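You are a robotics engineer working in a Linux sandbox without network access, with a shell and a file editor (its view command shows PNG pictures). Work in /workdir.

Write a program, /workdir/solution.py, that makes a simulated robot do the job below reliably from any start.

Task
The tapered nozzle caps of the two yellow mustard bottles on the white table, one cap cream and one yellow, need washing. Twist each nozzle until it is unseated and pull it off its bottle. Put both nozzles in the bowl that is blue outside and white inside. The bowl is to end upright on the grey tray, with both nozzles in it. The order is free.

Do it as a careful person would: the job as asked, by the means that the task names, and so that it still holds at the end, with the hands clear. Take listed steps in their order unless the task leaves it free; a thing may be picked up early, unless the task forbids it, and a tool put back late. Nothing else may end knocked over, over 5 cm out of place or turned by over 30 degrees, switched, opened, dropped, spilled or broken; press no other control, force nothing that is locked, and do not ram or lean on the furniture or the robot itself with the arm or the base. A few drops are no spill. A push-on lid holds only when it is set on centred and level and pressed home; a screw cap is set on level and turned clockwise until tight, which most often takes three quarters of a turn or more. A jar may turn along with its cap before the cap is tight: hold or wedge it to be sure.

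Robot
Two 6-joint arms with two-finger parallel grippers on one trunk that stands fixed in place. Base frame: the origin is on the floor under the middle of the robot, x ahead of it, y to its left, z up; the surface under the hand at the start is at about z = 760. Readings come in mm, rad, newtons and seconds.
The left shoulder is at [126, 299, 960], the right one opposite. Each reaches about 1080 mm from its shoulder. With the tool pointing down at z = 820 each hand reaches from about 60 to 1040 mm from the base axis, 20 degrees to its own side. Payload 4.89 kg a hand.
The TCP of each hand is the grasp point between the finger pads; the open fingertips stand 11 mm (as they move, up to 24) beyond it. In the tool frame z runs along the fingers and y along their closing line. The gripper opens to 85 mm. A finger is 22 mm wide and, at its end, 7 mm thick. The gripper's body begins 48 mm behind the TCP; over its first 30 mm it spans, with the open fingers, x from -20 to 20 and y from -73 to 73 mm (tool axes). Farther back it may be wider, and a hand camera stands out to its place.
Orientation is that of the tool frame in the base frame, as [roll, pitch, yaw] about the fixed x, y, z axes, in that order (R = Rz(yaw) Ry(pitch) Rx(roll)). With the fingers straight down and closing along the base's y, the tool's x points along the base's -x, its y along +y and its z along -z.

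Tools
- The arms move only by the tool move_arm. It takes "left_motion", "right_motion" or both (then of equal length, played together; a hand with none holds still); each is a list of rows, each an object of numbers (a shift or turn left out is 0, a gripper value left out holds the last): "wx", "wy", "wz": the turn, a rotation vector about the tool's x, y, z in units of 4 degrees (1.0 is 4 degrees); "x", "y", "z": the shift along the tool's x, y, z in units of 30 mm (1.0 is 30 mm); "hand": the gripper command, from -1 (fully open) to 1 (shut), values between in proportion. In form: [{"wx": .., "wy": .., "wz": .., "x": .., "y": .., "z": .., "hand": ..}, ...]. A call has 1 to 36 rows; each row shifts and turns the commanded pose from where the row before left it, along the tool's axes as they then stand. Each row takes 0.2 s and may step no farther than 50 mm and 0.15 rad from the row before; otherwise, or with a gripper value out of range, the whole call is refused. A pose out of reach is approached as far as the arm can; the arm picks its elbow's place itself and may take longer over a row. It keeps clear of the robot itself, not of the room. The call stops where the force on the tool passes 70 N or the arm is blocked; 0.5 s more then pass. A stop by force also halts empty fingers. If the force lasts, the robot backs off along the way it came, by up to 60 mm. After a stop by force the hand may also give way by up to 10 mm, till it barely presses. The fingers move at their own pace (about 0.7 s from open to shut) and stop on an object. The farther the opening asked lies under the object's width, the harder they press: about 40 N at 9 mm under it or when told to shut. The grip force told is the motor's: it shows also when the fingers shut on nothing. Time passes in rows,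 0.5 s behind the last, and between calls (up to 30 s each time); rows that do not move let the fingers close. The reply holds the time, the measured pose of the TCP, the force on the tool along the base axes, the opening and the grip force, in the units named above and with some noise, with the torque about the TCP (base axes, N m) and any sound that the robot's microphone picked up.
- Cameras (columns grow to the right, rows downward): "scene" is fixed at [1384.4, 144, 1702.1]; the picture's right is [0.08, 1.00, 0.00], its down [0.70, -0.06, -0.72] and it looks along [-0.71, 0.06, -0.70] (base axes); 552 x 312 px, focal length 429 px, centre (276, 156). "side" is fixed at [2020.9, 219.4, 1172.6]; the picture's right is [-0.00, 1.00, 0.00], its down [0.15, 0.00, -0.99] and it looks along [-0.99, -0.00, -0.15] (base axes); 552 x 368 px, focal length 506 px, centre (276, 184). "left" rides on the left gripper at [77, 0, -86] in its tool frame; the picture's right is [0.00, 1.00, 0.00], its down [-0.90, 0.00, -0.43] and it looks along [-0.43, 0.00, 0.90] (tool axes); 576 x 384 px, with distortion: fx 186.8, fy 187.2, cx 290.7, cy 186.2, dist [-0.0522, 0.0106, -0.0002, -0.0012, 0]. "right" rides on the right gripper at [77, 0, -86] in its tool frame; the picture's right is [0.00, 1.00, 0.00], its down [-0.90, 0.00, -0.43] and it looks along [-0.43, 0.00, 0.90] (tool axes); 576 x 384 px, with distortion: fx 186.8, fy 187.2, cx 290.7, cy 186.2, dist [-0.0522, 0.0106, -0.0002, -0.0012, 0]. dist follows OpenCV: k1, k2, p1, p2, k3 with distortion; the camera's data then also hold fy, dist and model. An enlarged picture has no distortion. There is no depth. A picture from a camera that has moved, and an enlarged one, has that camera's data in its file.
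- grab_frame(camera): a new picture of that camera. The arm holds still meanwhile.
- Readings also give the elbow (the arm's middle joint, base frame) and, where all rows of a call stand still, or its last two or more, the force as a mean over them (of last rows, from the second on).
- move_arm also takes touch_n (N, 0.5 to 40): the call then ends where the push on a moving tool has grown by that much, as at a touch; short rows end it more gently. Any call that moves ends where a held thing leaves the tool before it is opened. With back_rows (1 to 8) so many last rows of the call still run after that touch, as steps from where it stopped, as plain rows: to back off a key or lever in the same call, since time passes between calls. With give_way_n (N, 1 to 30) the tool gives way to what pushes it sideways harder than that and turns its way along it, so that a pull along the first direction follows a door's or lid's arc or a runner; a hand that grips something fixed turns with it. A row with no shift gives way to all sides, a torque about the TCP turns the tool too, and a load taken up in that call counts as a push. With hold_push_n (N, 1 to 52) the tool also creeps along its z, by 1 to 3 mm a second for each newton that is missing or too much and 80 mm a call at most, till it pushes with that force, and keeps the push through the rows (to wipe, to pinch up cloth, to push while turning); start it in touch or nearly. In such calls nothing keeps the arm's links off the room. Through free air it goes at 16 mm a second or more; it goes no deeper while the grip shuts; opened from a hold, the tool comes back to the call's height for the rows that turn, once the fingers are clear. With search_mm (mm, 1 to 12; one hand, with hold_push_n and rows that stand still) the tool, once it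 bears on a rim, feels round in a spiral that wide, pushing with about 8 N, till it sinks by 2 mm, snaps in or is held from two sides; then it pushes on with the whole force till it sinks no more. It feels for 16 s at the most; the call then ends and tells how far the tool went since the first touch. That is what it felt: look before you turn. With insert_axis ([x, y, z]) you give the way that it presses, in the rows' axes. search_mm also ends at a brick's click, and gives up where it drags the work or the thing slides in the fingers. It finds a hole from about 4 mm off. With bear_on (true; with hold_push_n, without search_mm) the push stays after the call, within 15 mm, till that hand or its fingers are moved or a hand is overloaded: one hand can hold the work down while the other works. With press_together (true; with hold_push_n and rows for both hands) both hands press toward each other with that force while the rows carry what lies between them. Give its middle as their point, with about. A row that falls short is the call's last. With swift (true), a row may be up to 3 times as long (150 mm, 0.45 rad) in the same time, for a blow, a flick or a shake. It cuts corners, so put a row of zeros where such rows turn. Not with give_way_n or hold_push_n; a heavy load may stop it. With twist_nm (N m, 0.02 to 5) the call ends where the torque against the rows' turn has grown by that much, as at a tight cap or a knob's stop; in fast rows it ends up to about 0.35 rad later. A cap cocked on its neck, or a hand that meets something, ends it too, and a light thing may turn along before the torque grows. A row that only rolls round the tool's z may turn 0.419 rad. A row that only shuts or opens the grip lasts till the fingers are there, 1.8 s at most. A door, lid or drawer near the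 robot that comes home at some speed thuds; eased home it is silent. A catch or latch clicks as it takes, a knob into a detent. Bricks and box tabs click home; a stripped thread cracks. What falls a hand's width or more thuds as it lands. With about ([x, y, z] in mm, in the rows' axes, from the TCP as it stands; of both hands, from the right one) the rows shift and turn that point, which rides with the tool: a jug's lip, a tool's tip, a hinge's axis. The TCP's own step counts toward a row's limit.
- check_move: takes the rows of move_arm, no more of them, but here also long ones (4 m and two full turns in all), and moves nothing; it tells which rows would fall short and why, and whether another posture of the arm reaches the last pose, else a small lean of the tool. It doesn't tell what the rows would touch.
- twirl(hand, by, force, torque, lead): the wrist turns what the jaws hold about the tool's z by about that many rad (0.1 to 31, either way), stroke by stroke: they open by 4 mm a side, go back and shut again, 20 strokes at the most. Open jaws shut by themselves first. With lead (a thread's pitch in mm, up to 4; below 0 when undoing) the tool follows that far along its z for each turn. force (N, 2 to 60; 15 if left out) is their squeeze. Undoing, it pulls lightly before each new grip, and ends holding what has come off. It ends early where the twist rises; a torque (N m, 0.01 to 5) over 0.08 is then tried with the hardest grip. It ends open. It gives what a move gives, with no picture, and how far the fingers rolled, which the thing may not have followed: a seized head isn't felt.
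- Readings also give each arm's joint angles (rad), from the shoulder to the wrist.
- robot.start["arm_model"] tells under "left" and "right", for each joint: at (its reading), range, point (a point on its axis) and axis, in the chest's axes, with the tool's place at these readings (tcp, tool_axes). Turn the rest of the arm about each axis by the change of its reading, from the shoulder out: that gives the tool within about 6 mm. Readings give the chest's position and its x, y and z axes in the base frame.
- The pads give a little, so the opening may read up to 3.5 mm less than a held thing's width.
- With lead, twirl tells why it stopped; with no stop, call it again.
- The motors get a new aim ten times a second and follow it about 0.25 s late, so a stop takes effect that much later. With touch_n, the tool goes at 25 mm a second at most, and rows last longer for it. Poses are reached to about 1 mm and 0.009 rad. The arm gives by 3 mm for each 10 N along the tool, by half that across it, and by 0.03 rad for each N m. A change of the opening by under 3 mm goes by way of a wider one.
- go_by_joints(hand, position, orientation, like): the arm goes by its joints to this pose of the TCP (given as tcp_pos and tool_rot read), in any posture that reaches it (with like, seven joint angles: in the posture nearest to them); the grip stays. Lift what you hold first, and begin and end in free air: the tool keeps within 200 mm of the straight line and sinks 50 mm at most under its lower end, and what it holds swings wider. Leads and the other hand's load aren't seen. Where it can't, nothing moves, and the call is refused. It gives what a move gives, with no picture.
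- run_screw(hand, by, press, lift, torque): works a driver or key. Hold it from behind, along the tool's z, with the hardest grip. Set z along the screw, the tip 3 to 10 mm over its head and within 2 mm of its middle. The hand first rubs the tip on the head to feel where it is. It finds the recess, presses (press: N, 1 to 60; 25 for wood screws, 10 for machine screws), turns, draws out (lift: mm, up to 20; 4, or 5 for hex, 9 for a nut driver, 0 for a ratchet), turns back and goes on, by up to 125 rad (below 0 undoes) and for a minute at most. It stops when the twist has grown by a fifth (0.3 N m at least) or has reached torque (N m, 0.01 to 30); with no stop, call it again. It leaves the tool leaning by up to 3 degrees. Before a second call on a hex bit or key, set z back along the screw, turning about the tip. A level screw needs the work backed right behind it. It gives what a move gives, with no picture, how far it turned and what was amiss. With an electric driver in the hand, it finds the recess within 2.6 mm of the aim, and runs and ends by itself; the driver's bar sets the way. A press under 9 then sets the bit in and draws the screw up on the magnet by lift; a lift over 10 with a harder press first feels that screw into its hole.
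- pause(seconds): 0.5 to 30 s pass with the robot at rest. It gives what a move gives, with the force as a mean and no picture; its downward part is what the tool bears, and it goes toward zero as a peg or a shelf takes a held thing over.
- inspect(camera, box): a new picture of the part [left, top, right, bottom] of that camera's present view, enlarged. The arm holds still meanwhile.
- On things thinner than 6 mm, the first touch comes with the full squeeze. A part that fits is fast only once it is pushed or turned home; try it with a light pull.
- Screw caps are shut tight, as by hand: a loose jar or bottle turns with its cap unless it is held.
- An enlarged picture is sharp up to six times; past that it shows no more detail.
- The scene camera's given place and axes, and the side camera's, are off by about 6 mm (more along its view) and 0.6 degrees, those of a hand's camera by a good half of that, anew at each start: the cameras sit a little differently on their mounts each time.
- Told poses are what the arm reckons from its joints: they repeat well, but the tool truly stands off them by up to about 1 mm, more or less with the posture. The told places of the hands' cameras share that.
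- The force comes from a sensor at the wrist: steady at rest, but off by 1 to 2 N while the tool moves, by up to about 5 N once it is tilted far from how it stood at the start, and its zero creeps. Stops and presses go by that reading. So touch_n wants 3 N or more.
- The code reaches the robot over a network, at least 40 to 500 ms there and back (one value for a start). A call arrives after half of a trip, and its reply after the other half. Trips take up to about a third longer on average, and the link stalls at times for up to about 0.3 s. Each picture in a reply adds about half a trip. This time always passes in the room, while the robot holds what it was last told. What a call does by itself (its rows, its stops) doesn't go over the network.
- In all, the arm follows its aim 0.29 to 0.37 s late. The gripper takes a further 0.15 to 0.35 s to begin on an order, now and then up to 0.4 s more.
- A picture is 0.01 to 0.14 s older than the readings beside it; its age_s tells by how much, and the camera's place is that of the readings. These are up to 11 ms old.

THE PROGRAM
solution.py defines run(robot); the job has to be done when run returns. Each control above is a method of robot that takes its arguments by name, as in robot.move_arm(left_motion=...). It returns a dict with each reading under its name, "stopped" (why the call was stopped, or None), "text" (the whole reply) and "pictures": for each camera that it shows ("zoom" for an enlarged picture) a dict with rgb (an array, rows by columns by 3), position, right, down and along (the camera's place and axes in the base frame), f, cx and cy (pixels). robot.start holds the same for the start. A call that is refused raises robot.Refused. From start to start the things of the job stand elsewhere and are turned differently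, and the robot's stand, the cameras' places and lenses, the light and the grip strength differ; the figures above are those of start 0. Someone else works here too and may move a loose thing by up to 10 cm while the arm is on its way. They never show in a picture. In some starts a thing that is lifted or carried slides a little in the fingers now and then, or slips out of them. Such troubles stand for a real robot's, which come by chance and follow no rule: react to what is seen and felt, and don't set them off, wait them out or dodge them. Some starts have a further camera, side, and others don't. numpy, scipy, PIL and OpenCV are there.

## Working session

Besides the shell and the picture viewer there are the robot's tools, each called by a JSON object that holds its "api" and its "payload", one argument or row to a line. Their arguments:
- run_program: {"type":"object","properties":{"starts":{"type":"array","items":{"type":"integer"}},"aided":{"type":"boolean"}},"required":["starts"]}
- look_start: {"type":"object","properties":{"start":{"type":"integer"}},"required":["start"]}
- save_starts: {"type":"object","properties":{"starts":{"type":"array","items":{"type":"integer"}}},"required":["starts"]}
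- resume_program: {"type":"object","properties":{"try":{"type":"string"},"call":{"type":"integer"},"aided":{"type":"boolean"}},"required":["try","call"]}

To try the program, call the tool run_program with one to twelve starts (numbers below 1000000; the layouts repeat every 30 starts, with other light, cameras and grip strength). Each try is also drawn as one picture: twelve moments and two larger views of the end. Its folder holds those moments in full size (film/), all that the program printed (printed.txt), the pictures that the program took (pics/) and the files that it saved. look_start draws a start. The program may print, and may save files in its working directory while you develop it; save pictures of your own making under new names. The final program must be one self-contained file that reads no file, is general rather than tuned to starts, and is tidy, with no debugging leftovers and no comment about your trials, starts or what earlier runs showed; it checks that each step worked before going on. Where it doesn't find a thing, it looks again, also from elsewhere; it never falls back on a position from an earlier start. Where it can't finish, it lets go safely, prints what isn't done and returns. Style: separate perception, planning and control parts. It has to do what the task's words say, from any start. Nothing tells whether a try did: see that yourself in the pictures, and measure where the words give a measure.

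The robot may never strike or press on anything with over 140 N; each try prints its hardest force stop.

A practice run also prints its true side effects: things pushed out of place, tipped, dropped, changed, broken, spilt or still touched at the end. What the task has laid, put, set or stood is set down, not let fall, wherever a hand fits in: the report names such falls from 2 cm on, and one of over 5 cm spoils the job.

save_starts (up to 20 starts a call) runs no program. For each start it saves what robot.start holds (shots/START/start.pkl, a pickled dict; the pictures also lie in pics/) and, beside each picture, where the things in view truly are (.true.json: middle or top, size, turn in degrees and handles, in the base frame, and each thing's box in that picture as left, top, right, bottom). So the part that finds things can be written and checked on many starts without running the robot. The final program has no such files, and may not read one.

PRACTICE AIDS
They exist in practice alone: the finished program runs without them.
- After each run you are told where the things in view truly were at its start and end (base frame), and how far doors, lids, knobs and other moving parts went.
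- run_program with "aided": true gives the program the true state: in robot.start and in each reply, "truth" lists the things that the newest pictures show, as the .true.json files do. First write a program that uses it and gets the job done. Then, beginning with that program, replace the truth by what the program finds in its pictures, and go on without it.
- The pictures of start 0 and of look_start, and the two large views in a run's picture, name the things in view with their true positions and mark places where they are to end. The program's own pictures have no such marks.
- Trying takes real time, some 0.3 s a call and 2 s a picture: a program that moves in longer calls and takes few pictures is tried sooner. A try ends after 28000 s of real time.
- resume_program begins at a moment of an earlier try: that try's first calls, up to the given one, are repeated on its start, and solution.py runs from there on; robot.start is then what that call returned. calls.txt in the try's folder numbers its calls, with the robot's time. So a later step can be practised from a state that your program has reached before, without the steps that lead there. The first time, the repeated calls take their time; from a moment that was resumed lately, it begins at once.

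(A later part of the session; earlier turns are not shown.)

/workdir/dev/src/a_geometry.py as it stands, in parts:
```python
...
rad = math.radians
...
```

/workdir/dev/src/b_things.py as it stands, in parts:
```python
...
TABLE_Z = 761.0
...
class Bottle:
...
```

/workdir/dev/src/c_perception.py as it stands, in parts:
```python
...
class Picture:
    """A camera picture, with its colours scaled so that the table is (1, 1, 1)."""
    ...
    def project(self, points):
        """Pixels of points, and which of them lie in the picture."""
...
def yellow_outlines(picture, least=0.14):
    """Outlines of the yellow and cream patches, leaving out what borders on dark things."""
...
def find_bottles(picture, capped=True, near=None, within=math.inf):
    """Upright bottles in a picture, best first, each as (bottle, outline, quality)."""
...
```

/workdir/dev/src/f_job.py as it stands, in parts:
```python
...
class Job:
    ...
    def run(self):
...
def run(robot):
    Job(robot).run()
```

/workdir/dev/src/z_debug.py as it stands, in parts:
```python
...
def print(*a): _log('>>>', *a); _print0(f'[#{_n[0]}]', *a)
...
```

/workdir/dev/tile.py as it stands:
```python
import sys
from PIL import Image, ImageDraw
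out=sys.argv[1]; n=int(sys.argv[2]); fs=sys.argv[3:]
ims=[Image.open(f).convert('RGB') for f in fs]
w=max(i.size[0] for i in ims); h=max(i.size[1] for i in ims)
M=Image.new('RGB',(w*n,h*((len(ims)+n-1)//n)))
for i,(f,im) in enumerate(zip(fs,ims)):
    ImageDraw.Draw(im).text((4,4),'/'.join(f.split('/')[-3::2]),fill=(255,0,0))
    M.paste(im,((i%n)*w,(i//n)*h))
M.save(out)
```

```bash
cd /workdir; head -62 runs/010_start2/log.txt | cut -c1-215; echo ------; sed -n 5,22p runs/010_start1/log.txt | cut -c1-200; grep -B8 -m1 "bottle is no longer" runs/010_start1/log.txt | cut -c1-180;  grep -B6 -m1 "bottle is no longer" runs/010_start5/log.txt | cut -c1-180; grep -B6 -m1 "bottle is no longer" runs/010_start47/log.txt | cut -c1-180; ls runs/010_start1/pics/*left.png runs/010_start5/pics/*left.png runs/010_start47/pics/*left.png | xargs -n1 basename | tr '\n' ' '
```

```text
      est bottle 0 [916.4 240.7] 90.1 True
      est bottle 1 [591.9 533.7] -124.2 True
      est bowl [514.3 125.  761. ]
      est tray [ 497. -385.] 90
      truth ('honey ', [591, 546, 840], 58, 0) ('nozzle', [591, 546, 929], 58, 0) ('mustar', [912, 260, 843], 90, 0) ('nozzle', [912, 260, 932], 90, 0) ('cereal', [516, 149, 794], -93, 0) ('object', [499, -346, 771]
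#2 3.8 travel<views move_arm R 11  [491.0, -384.8, 1113.8] F [-0.1, 0.3, -0.1] T [-0.03, -0.02, -0.01] w 85.2 0.1 
#3  views<look_at_tray grab_frame {'camera': 'right'}
      est tray [ 500. -342.] 90
#5 6.1 travel<park move_arm L 5  [489.8, 550.1, 1129.7] F [-0.2, -0.1, -0.1] T [0.03, 0.0, -0.01] w 85.2 0.1 
#7 10.3 travel<views move_arm R 17  [497.7, 105.4, 1055.3] F [0.8, 0.0, -0.3] T [0.03, 0.08, 0.01] w 85.2 0.0 
#8  views<look_at_bowl grab_frame {'camera': 'right'}
      est bowl [512.8 149.  761. ]
#9 11.8 take_bowl<move_bowl move_arm R 1 -0.2941176470588236 [497.9, 105.1, 1055.5] F [0.6, 0.2, -0.1] T [-0.02, 0.05, 0.01] w 55.2 0.2 
#11 13.6 travel<take_bowl move_arm R 5  [559.4, 69.0, 901.0] F [0.5, 0.0, -0.8] T [0.02, 0.08, 0.02] w 55.2 0.0 
#12  take_bowl<move_bowl grab_frame {'camera': 'right'}
      est bowl [515.8 147.5 761. ]
#13 17.5 take_bowl<move_bowl move_arm R 13  [552.8, 84.6, 828.3] F [0.6, -0.1, -0.3] T [0.02, 0.08, 0.03] w 55.2 0.0 
#14 19.2 take_bowl<move_bowl move_arm R 1 1.0 [553.0, 84.9, 828.2] F [1.9, 0.6, -0.7] T [0.09, 0.11, -0.09] w 10.4 51.7 
      truth ('cereal', [515, 149, 794], -92, 0)
#15 20.9 move_bowl<bowl_to_tray move_arm R 5  [552.3, 84.4, 870.0] F [0.3, -0.1, -4.2] T [-0.09, -0.01, 0.0] w 3.6 48.2 
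      truth ('cereal', [518, 141, 801], -91, 14)
      truth ('cereal', [519, 141, 802], -91, 15)
#17 26.4 carry_bowl<move_bowl move_arm R 24  [537.2, -404.8, 869.7] F [0.7, 2.0, -3.0] T [0.01, -0.04, -0.05] w 3.6 47.8 
      truth ('cereal', [502, -346, 804], -91, 12) ('object', [484, -566, 771], 88, 0)
      est bowl [ 500. -342.  761.]
#18  move_bowl<bowl_to_tray grab_frame {'camera': 'right'}
#19 28.3 move_bowl<bowl_to_tray move_arm R 4  [537.6, -405.0, 857.8] F [-0.1, 1.9, -1.9] T [0.1, 0.05, -0.1] w 3.2 47.6 STOP stopped in row 4 (right hand): TOUCH
      truth ('cereal', [500, -342, 798], -90, 6) ('object', [484, -568, 771], 88, 0)
      est bowl [ 500. -342.  768.]
#20 29.8 move_bowl<bowl_to_tray move_arm R 1 0.05882352941176472 [537.7, -405.4, 858.1] F [1.1, 0.1, -0.9] T [0.03, 0.17, 0.03] w 40.0 0.0 
      truth ('cereal', [503, -342, 797], -91, 6)
#21 31.6 move_bowl<bowl_to_tray move_arm R 5  [546.3, -420.5, 925.5] F [0.6, -0.6, -0.9] T [0.12, 0.09, 0.0] w 40.0 0.1 
#22 33.1 move_bowl<bowl_to_tray move_arm R 1 -1.0 [546.3, -420.8, 925.4] F [0.5, -0.2, -1.1] T [0.06, 0.09, 0.01] w 85.2 0.1 
#24 35.0 travel<views move_arm R 6  [494.5, -342.3, 1113.6] F [0.4, 0.2, -0.1] T [-0.02, 0.03, -0.02] w 85.2 0.1 
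#25  views<look_at_tray grab_frame {'camera': 'right'}
      est tray [ 483. -516.] 87
      est bowl [ 500. -339.  768.]
#27 36.7 travel<views move_arm R 2  [474.9, -343.6, 1063.0] F [0.7, 0.5, 1.2] T [-0.06, 0.12, -0.01] w 85.2 0.0 
#28  views<look_at_bowl grab_frame {'camera': 'right'}
      est bowl [ 498.5 -339.   768. ]
#29 38.5 take_bowl<move_bowl move_arm R 1 -0.2941176470588236 [475.1, -343.5, 1062.9] F [0.3, 1.0, 0.0] T [-0.11, 0.0, -0.03] w 55.2 0.1 
#31 40.6 travel<take_bowl move_arm R 6  [483.4, -247.7, 907.6] F [0.2, -0.2, 0.5] T [0.05, 0.03, 0.0] w 55.2 0.1 
#32  take_bowl<move_bowl grab_frame {'camera': 'right'}
      est bowl [ 500.  -334.5  768. ]
#33 44.4 take_bowl<move_bowl move_arm R 13  [488.7, -262.6, 835.8] F [0.1, 0.6, 0.3] T [-0.08, 0.02, 0.01] w 55.2 0.0 
#34 46.3 take_bowl<move_bowl move_arm R 1 1.0 [488.8, -262.7, 838.3] F [0.1, 0.1, 7.7] T [-0.5, -0.05, -0.12] w 4.4 49.0 
      truth ('cereal', [503, -339, 796], -92, 3)
#35 48.0 move_bowl<bowl_to_tray move_arm R 5  [488.7, -262.5, 877.4] F [-0.6, 0.6, -3.9] T [0.14, -0.04, 0.03] w 4.0 47.9 
      truth ('cereal', [502, -335, 827], -91, 4)
#37 50.8 carry_bowl<move_bowl move_arm R 10  [470.8, -444.5, 877.0] F [-0.5, 1.4, -3.4] T [0.06, -0.01, 0.03] w 4.0 48.1 
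      truth ('cereal', [484, -517, 826], -91, 4)
      est bowl [ 483. -516.  768.]
#38  move_bowl<bowl_to_tray grab_frame {'camera': 'right'}
#39 53.1 move_bowl<bowl_to_tray move_arm R 6  [471.3, -444.3, 851.0] F [0.0, 0.9, -2.3] T [0.05, 0.02, 0.02] w 4.0 47.9 
      truth ('cereal', [484, -517, 800], -91, 4)
#40 54.4 move_bowl<bowl_to_tray move_arm R 14  [471.2, -444.5, 849.2] F [-0.5, 0.0, -2.0] T [0.12, -0.06, 0.03] w 3.6 48.3 STOP stopped in row 4 (right hand): TOUCH
      truth ('cereal', [484, -518, 800], -91, 3)
      est bowl [ 483. -516.  768.]
#41 55.9 move_bowl<bowl_to_tray move_arm R 1 0.05882352941176472 [471.2, -444.5, 849.3] F [-0.8, 0.6, 0.5] T [-0.07, -0.11, 0.04] w 40.0 0.0 
      truth ('cereal', [483, -516, 798], -92, 0)
#42 57.6 move_bowl<bowl_to_tray move_arm R 5  [467.9, -426.6, 916.7] F [-0.2, 0.8, -0.2] T [-0.11, -0.04, 0.01] w 40.0 0.1 
#43 59.1 move_bowl<bowl_to_tray move_arm R 1 -1.0 [467.9, -426.7, 916.7] F [-0.2, 0.2, 0.0] T [-0.02, -0.02, 0.01] w 85.2 0.1 
------
      truth ('honey ', [473, 309, 840], 23, 0) ('nozzle', [473, 309, 929], 23, 0) ('mustar', [838, 246, 843], 90, 0) ('nozzle', [838, 246, 932], 90, 0) ('cereal', [457, 61, 794], -174, 0) ('object', [
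#2 3.0 travel<views move_arm R 7  [554.4, -275.6, 1113.4] F [0.2, 0.8, 0.1] T [-0.12, 0.05, -0.03] w 85.3 0.1 
#3  views<look_at_tray grab_frame {'camera': 'right'}
      est tray [ 527. -258.] 0
#5 5.4 travel<park move_arm L 5  [490.5, 549.8, 1130.0] F [0.7, 0.4, 0.5] T [-0.05, 0.11, 0.01] w 85.3 0.0 
#7 8.3 travel<views move_arm R 10  [447.4, 26.4, 1055.8] F [0.4, 0.1, -0.2] T [0.01, 0.08, -0.02] w 85.3 0.1 
#8  views<look_at_bowl grab_frame {'camera': 'right'}
      est bowl [453.1  62.4 761. ]
#9 10.1 take_bowl<move_bowl move_arm R 1 -0.2941176470588236 [447.6, 26.2, 1055.8] F [0.1, 0.0, -0.3] T [0.02, 0.02, -0.03] w 55.1 0.0 
#11 12.2 travel<take_bowl move_arm R 6  [382.8, 121.8, 900.7] F [0.5, 0.3, 0.1] T [-0.01, 0.07, -0.02] w 55.1 0.0 
      truth ('cereal', [464, 46, 794], -174, 0)
#12  take_bowl<move_bowl grab_frame {'camera': 'right'}
      truth ('cereal', [477, 21, 794], -175, 0)
      est bowl [471.1  35.4 761. ]
>>> Setback: the bowl is no longer where it was seen
#13 13.9 let_go<bowl_to_tray move_arm R 1 -1.0 [382.7, 121.7, 900.5] F [0.8, 0.3, 0.5] T [0.0, 0.12, -0.03] w 85.3 0.0 
      truth ('cereal', [490, -5, 794], -175, 0)
#14 16.1 let_go<bowl_to_tray move_arm R 7  [382.6, 122.0, 994.1] F [-0.2, 0.4, 0.5] T [-0.02, 0.01, -0.04] w 85.3 0.0 
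      est tray [ 524. -258.] 0
      est bowl [ 524. -255.  768.]
#40 53.3 travel<park move_arm R 9  [489.4, -551.0, 1129.0] F [0.2, 0.0, -0.2] T [0.01, 0.03, -0.01] w 84.8 0.0 
#42 55.8 travel<views move_arm L 8  [448.3, 276.2, 1066.3] F [0.4, -0.3, 1.3] T [-0.02, 0.11, 0.04] w 85.3 0.1 
#43  views<look_at_bottle grab_frame {'camera': 'left'}
      est bottle 1 [473.2 311.4] 21.2 True
#45 58.2 travel<take_bottle move_arm L 6  [409.4, 286.5, 992.2] F [1.0, -1.2, 2.6] T [-0.1, 0.35, 0.19] w 85.3 0.0 
#47  take_bottle<uncap grab_frame {'camera': 'left'}
>>> Setback: the bottle is no longer where it was seen
      est bottle 0 [912.6 237.9] -86.6 False
#84 162.9 travel<views move_arm L 15  [551.5, 568.0, 1065.6] F [0.1, -0.1, -0.6] T [0.04, -0.03, 0.0] w 85.0 0.1 
#85  views<look_at_bottle grab_frame {'camera': 'left'}
      est bottle 1 [581.8 577.3] 177.3 True
#87 166.0 travel<take_bottle move_arm L 6  [514.5, 581.8, 991.8] F [-0.6, 1.9, 0.2] T [-0.13, -0.02, -0.22] w 85.0 0.1 
#89  take_bottle<uncap grab_frame {'camera': 'left'}
>>> Setback: the bottle is no longer where it was seen
#85 179.8 travel<views move_arm L 19  [457.4, 660.8, 1063.7] F [1.4, 1.5, -0.5] T [-0.19, 0.15, -0.1] w 85.3 0.2 
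#86 181.0 travel<views move_arm L 1  [458.3, 662.5, 1064.9] F [1.1, 1.7, 0.0] T [-0.21, 0.11, -0.1] w 85.3 0.1 
#87  views<look_at_bottle grab_frame {'camera': 'left'}
      est bottle 1 [509.9 647.7] 147.5 True
#89 184.7 travel<take_bottle move_arm L 6  [452.3, 684.4, 991.5] F [3.4, 3.8, -0.3] T [-0.25, 0.19, -0.57] w 85.3 0.0 
#91  take_bottle<uncap grab_frame {'camera': 'left'}
>>> Setback: the bottle is no longer where it was seen
000_left.png 052_left.png 056_left.png 060_left.png 064_left.png 068_left.png 072_left.png 075_left.png 080_left.png 083_left.png 088_left.png 091_left.png 096_left.png 100_left.png 104_left.png 107_left.png 160_left.png 000_left.png 039_left.png 045_left.png 049_left.png 106_left.png 111_left.png 116_left.png 120_left.png 125_left.png 128_left.png 132_left.png 136_left.png 140_left.png 143_left.png 148_left.png 151_left.png 155_left.png 000_left.png 038_left.png 043_left.png 046_left.png 103_left.png 107_left.png 111_left.png 116_left.png 121_left.png 125_left.png 129_left.png 132_left.png 137_left.png 140_left.png 144_left.png 148_left.png 152_left.png 
```

View /workdir/runs/010_start2/film.png

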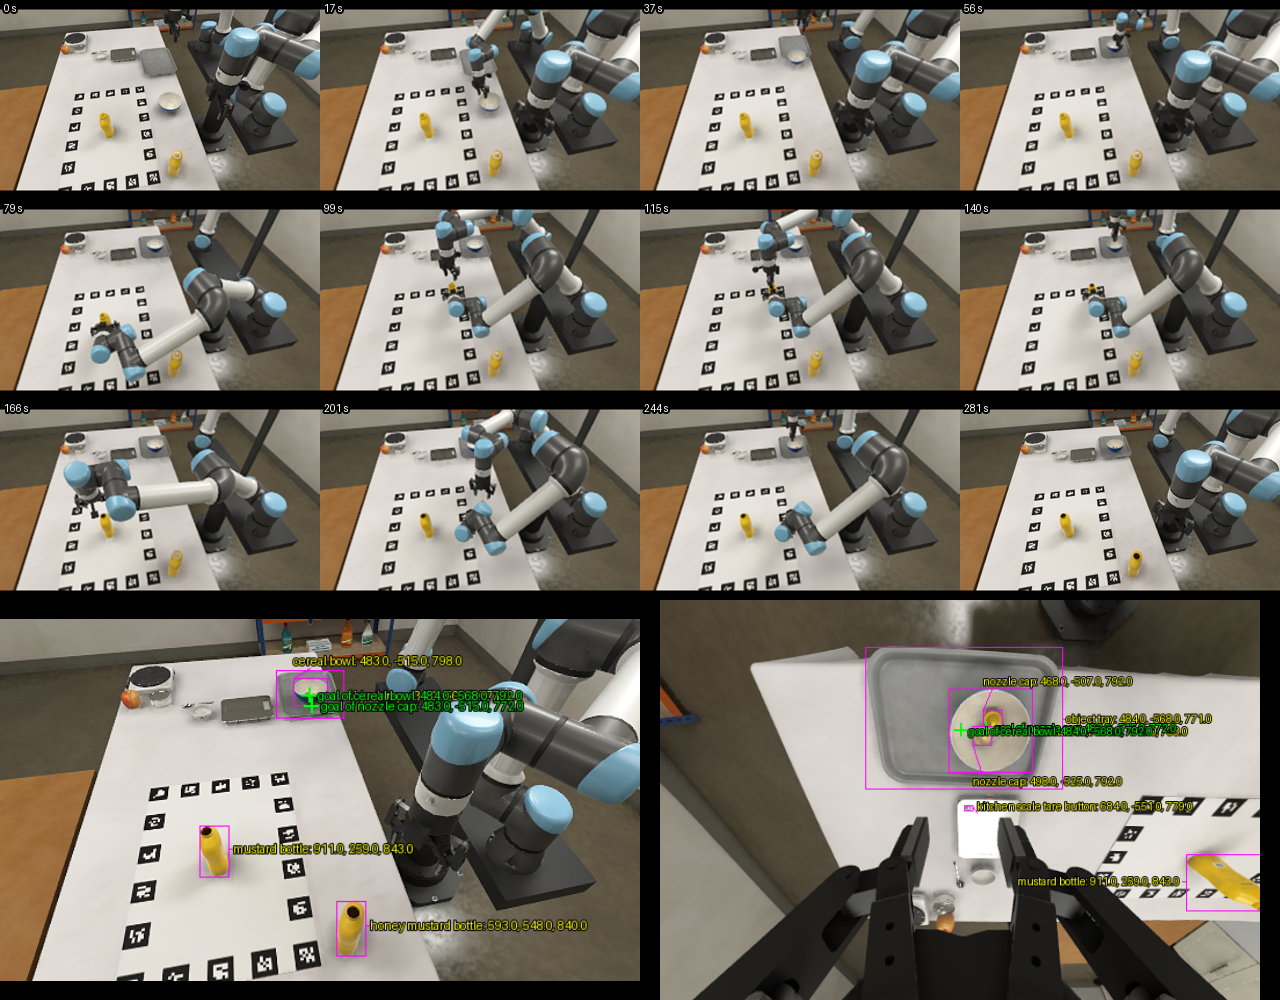

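```bash
cd /workdir; python3 dev/tile.py /tmp/t.png 3 runs/010_start1/pics/056_left.png runs/010_start5/pics/116_left.png runs/010_start47/pics/116_left.png runs/010_start1/pics/052_left.png runs/010_start5/pics/111_left.png runs/010_start47/pics/111_left.png; cat runs/010_start1/pics/056_left.json; head -20 dev/ev.py
```

```text
{"position": [304.3, 246.0, 970.6], "right": [-0.3638, 0.9315, -0.0047], "down": [0.0808, 0.0366, 0.9961], "along": [0.9279, 0.362, -0.0886], "f": 186.8, "cx": 290.7, "cy": 186.2, "fy": 187.2, "dist": [-0.0522, 0.0106, -0.0002, -0.0012, 0], "model": "radial", "age_s": 0.024}import sys, json, glob, pickle, time
for f in ('a_geometry','b_things','c_perception'): exec(open(f'dev/src/{f}.py').read())
np.set_printoptions(precision=0,suppress=True,linewidth=160)
what=sys.argv[1]; cams=sys.argv[2].split(',')
for s in range(int(sys.argv[3]),int(sys.argv[4])):
    d=pickle.load(open(f'shots/{s}/start.pkl','rb'))
    th={t['name']:t for f in glob.glob(f'shots/{s}/pics/*.true.json') for t in json.load(open(f))['things']}
    line=f'{s:2d}'; t0=time.time()
    for cam in cams:
        p=Picture(d['pictures'][cam]); line+=f' |{cam[:2]}'
        if 'b' in what:
            for b,o,q in find_bottles(p):
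                t=min((th[n] for n in ('honey mustard bottle','mustard bottle')),key=lambda t:flat_distance(t['centre'],b.foot))
                line+=f" {t['name'][0]} {flat_distance(t['centre'],b.foot):3.0f}mm {math.degrees(wrap(b.yaw-rad(t['yaw']),math.pi)):3.0f}d q{q:.2f};"
        if 'w' in what:
            r=find_bowl(p); line+=' bowl '+(f"{flat_distance(th['cereal bowl']['centre'],r):3.0f}" if r is not None else '---')
        if 't' in what:
            r=find_tray(p); t=th['object tray']; line+=' tray '+(f"{flat_distance(t['centre'],r.middle):3.0f} {math.degrees(wrap(r.yaw-rad(t['yaw']),math.pi)):3.0f}d" if r else '--------')
    print(line,f'{time.time()-t0:.1f}s')
```

View /tmp/t.png

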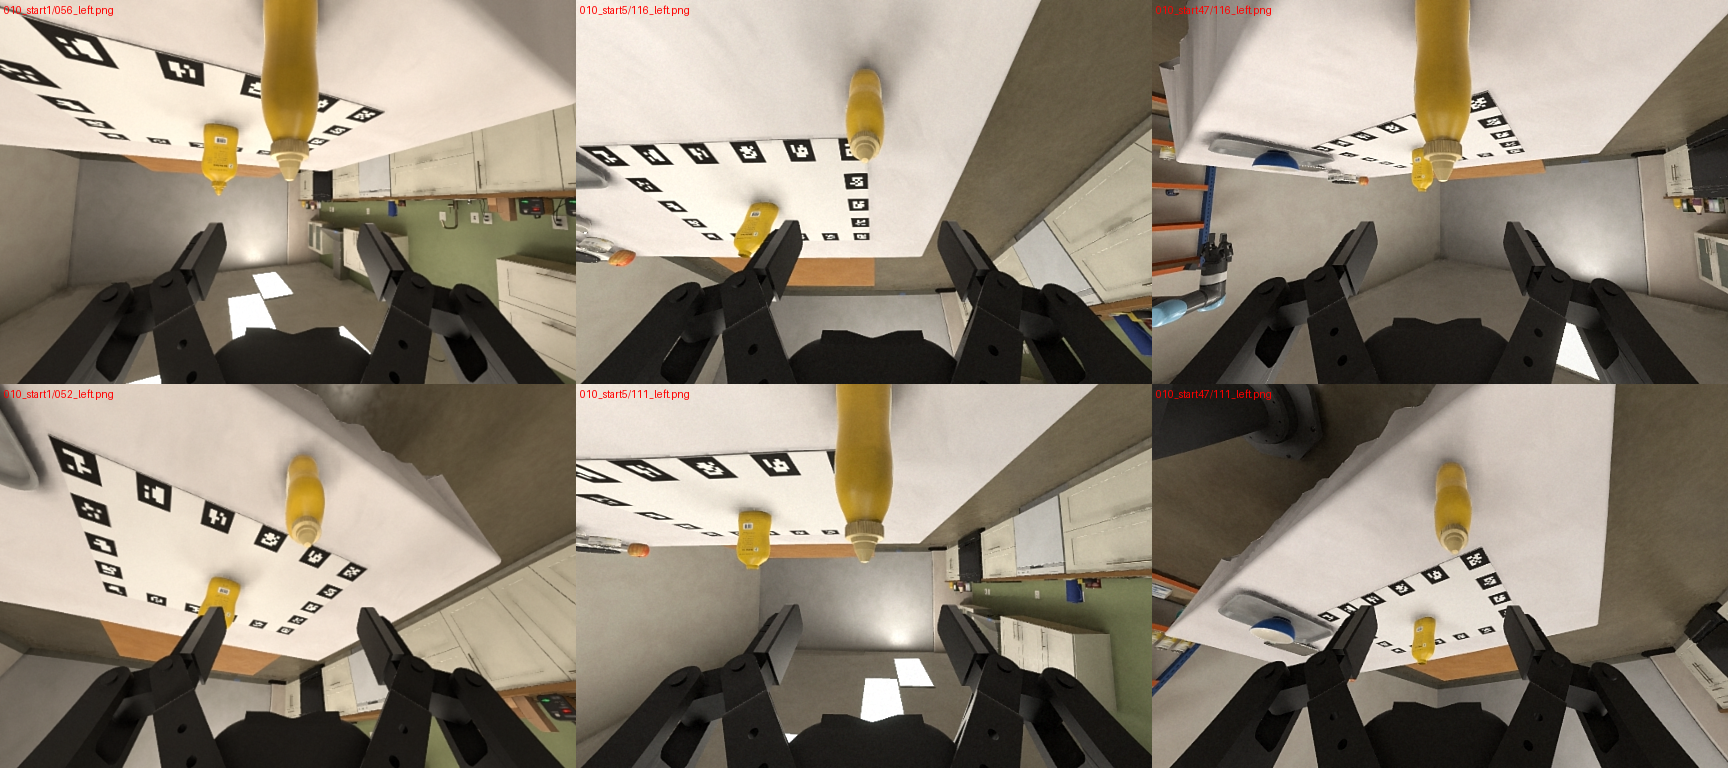

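```bash
cd /workdir; export OMP_NUM_THREADS=1 OPENBLAS_NUM_THREADS=1
cat > dev/lib.py <<'E'
import sys, json, glob, pickle, time, re, os
from PIL import Image
for _f in sorted(glob.glob('/workdir/dev/src/[a-d]_*.py')): exec(open(_f).read())
np.set_printoptions(precision=1,suppress=True,linewidth=180)
def load(path):
    d=json.load(open(path.replace('.png','.json'))); d['rgb']=np.array(Image.open(path).convert('RGB')); p=Picture(d); p.rgb=d['rgb']; return p
def draw(p,rays,im,col):
    px,_=p.project(p.origin+300*rays)
    for u,v in px: cv2.circle(im,(int(round(u)),int(round(v))),1,col,-1)
def sheet(ims,n,out='/tmp/t.png'):
    h,w=max(i.shape[0] for i in ims),max(i.shape[1] for i in ims); W=np.zeros((h*((len(ims)+n-1)//n),w*n,3),np.uint8)
    for k,i in enumerate(ims): W[h*(k//n):h*(k//n)+i.shape[0],w*(k%n):w*(k%n)+i.shape[1]]=i
    Image.fromarray(W).save(out)
E
cat > /tmp/a.py <<'E'
sys_path=__import__('sys').path.insert(0,'/workdir/dev')
from lib import *
ims=[]
for f in ['runs/010_start1/pics/056_left.png','runs/010_start5/pics/111_left.png','runs/010_start47/pics/116_left.png']:
    p=load(f); im=p.rgb.copy()
    for k,o in enumerate(yellow_outlines(p)): draw(p,o.rays,im,[(255,0,0),(0,0,255),(0,255,0),(255,0,255)][k%4])
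    ims.append(im)
for f in ['runs/010_start1/pics/056_left.png','runs/010_start5/pics/111_left.png','runs/010_start47/pics/116_left.png']:
    p=load(f); r,g,b=cv2.split(cv2.GaussianBlur(p.colour,(0,0),.5)); s=((r+g)/2-b)/np.maximum(r,.1)
    ims.append(cv2.applyColorMap(np.clip(s*255,0,255).astype(np.uint8),cv2.COLORMAP_TURBO)[...,::-1])
sheet(ims,3)
E
python3 /tmp/a.py
```

```text
(no output)
```

View /tmp/t.png

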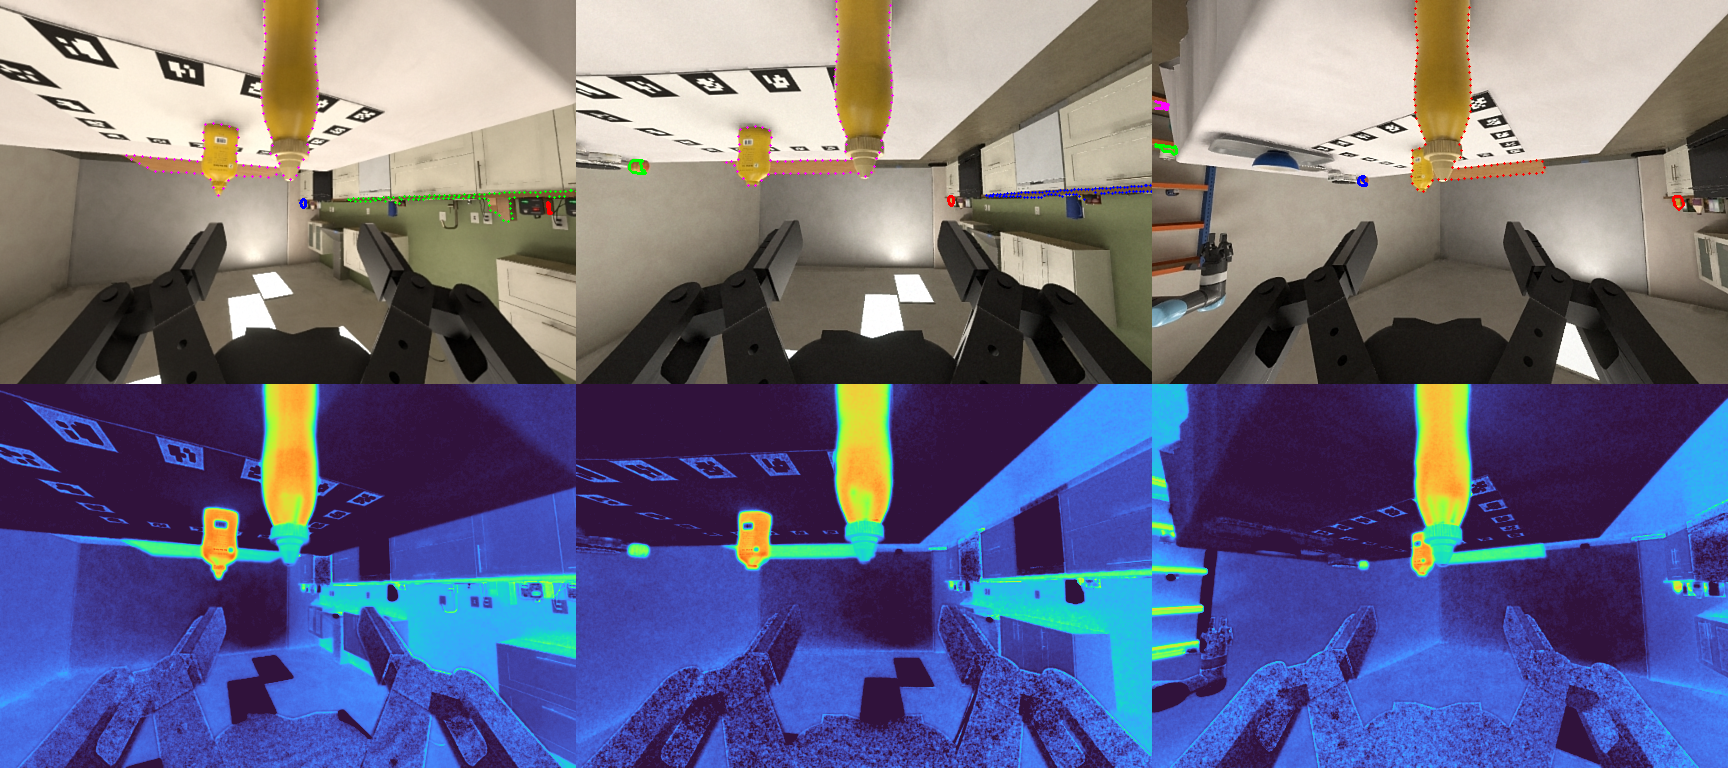

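```bash
cd /workdir; export OMP_NUM_THREADS=1 OPENBLAS_NUM_THREADS=1
cat >> dev/lib.py <<'E'
import ast
def labelled(run):
    """(step name, camera, picture path, truth dict, estimates) for each grab_frame of an aided debug run."""
    f=run+'/log.txt' if os.path.exists(run+'/log.txt') else run+'/printed.txt'
    lines=open(f).read().split('\n'); pics=[p for p in sorted(glob.glob(run+'/pics/*.png'),key=lambda p:int(os.path.basename(p).split('_')[0])) if not os.path.basename(p).startswith('000')]
    truth={}; est={}; out=[]; k=0; pend=None; caps=[]
    for l in lines+['#']:
        if l.strip().startswith('truth'):
            for m in re.finditer(r"\('([a-z ]+)', (\[[^\]]*\]), (-?\d+), (\w+)\)",l):
                v=(np.array(ast.literal_eval(m[2]),float),int(m[3]),m[4])
                if m[1]=='nozzle': caps.append(v)
                else: truth[m[1].strip()]=v
            continue
        if pend: out.append(pend+(dict(truth,caps=list(caps)),dict(est))); pend=None
        m=re.match(r"\s+est bottle (\d) \[\s*(\S+)\s+(\S+?)\s*\] (\S+) (\w+)",l)
        if m: est[int(m[1])]=Bottle(np.array([float(m[2]),float(m[3]),TABLE_Z]),rad(float(m[4])),m[5]=='True')
        m=re.match(r"#\d+ \S* (\S+) (grab_frame|inspect) \{'camera': '(\w+)'",l)
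        if m: pend=(m[1],m[3],pics[k]); k+=1
    return out
E
cat > /tmp/a.py <<'E'
__import__('sys').path.insert(0,'/workdir/dev')
from lib import *
ims=[]
L=[x for x in labelled('runs/009_start3') if 'take_cap' in x[0]]
for name,cam,f,tr,est in L:
    p=load(f); im=p.rgb.copy(); print(f,tr['honey'],tr['mustar'])
    for k,o in enumerate(yellow_outlines(p)): draw(p,o.rays,im,[(255,0,0),(0,0,255),(0,255,0),(255,0,255)][k%4])
    print([(b.foot,round(math.degrees(b.yaw)),q) for b,o,q in find_bottles(p)])
    ims.append(cv2.resize(im[20:260,150:430],None,fx=2,fy=2))
sheet(ims,4)
E
python3 /tmp/a.py
```

```text
runs/009_start3/pics/060_right.png (array([593., 250., 840.]), 77, '0') (array([962., 330., 843.]), 90, '0')
[(array([587.9, 246. , 761. ]), 75, 1.0)]
runs/009_start3/pics/062_right.png (array([593., 250., 840.]), 77, '0') (array([962., 330., 843.]), 90, '0')
[]
runs/009_start3/pics/126_right.png (array([667., 366., 840.]), 78, '0') (array([681.,  59., 840.]), 90, '1')
[(array([676. ,  56.1, 761. ]), 86, 0.8446601941747572)]
runs/009_start3/pics/128_right.png (array([667., 366., 840.]), 78, '0') (array([681.,  59., 840.]), 90, '1')
[(array([679. ,  47.4, 761. ]), -71, 0.5934065934065934)]
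```

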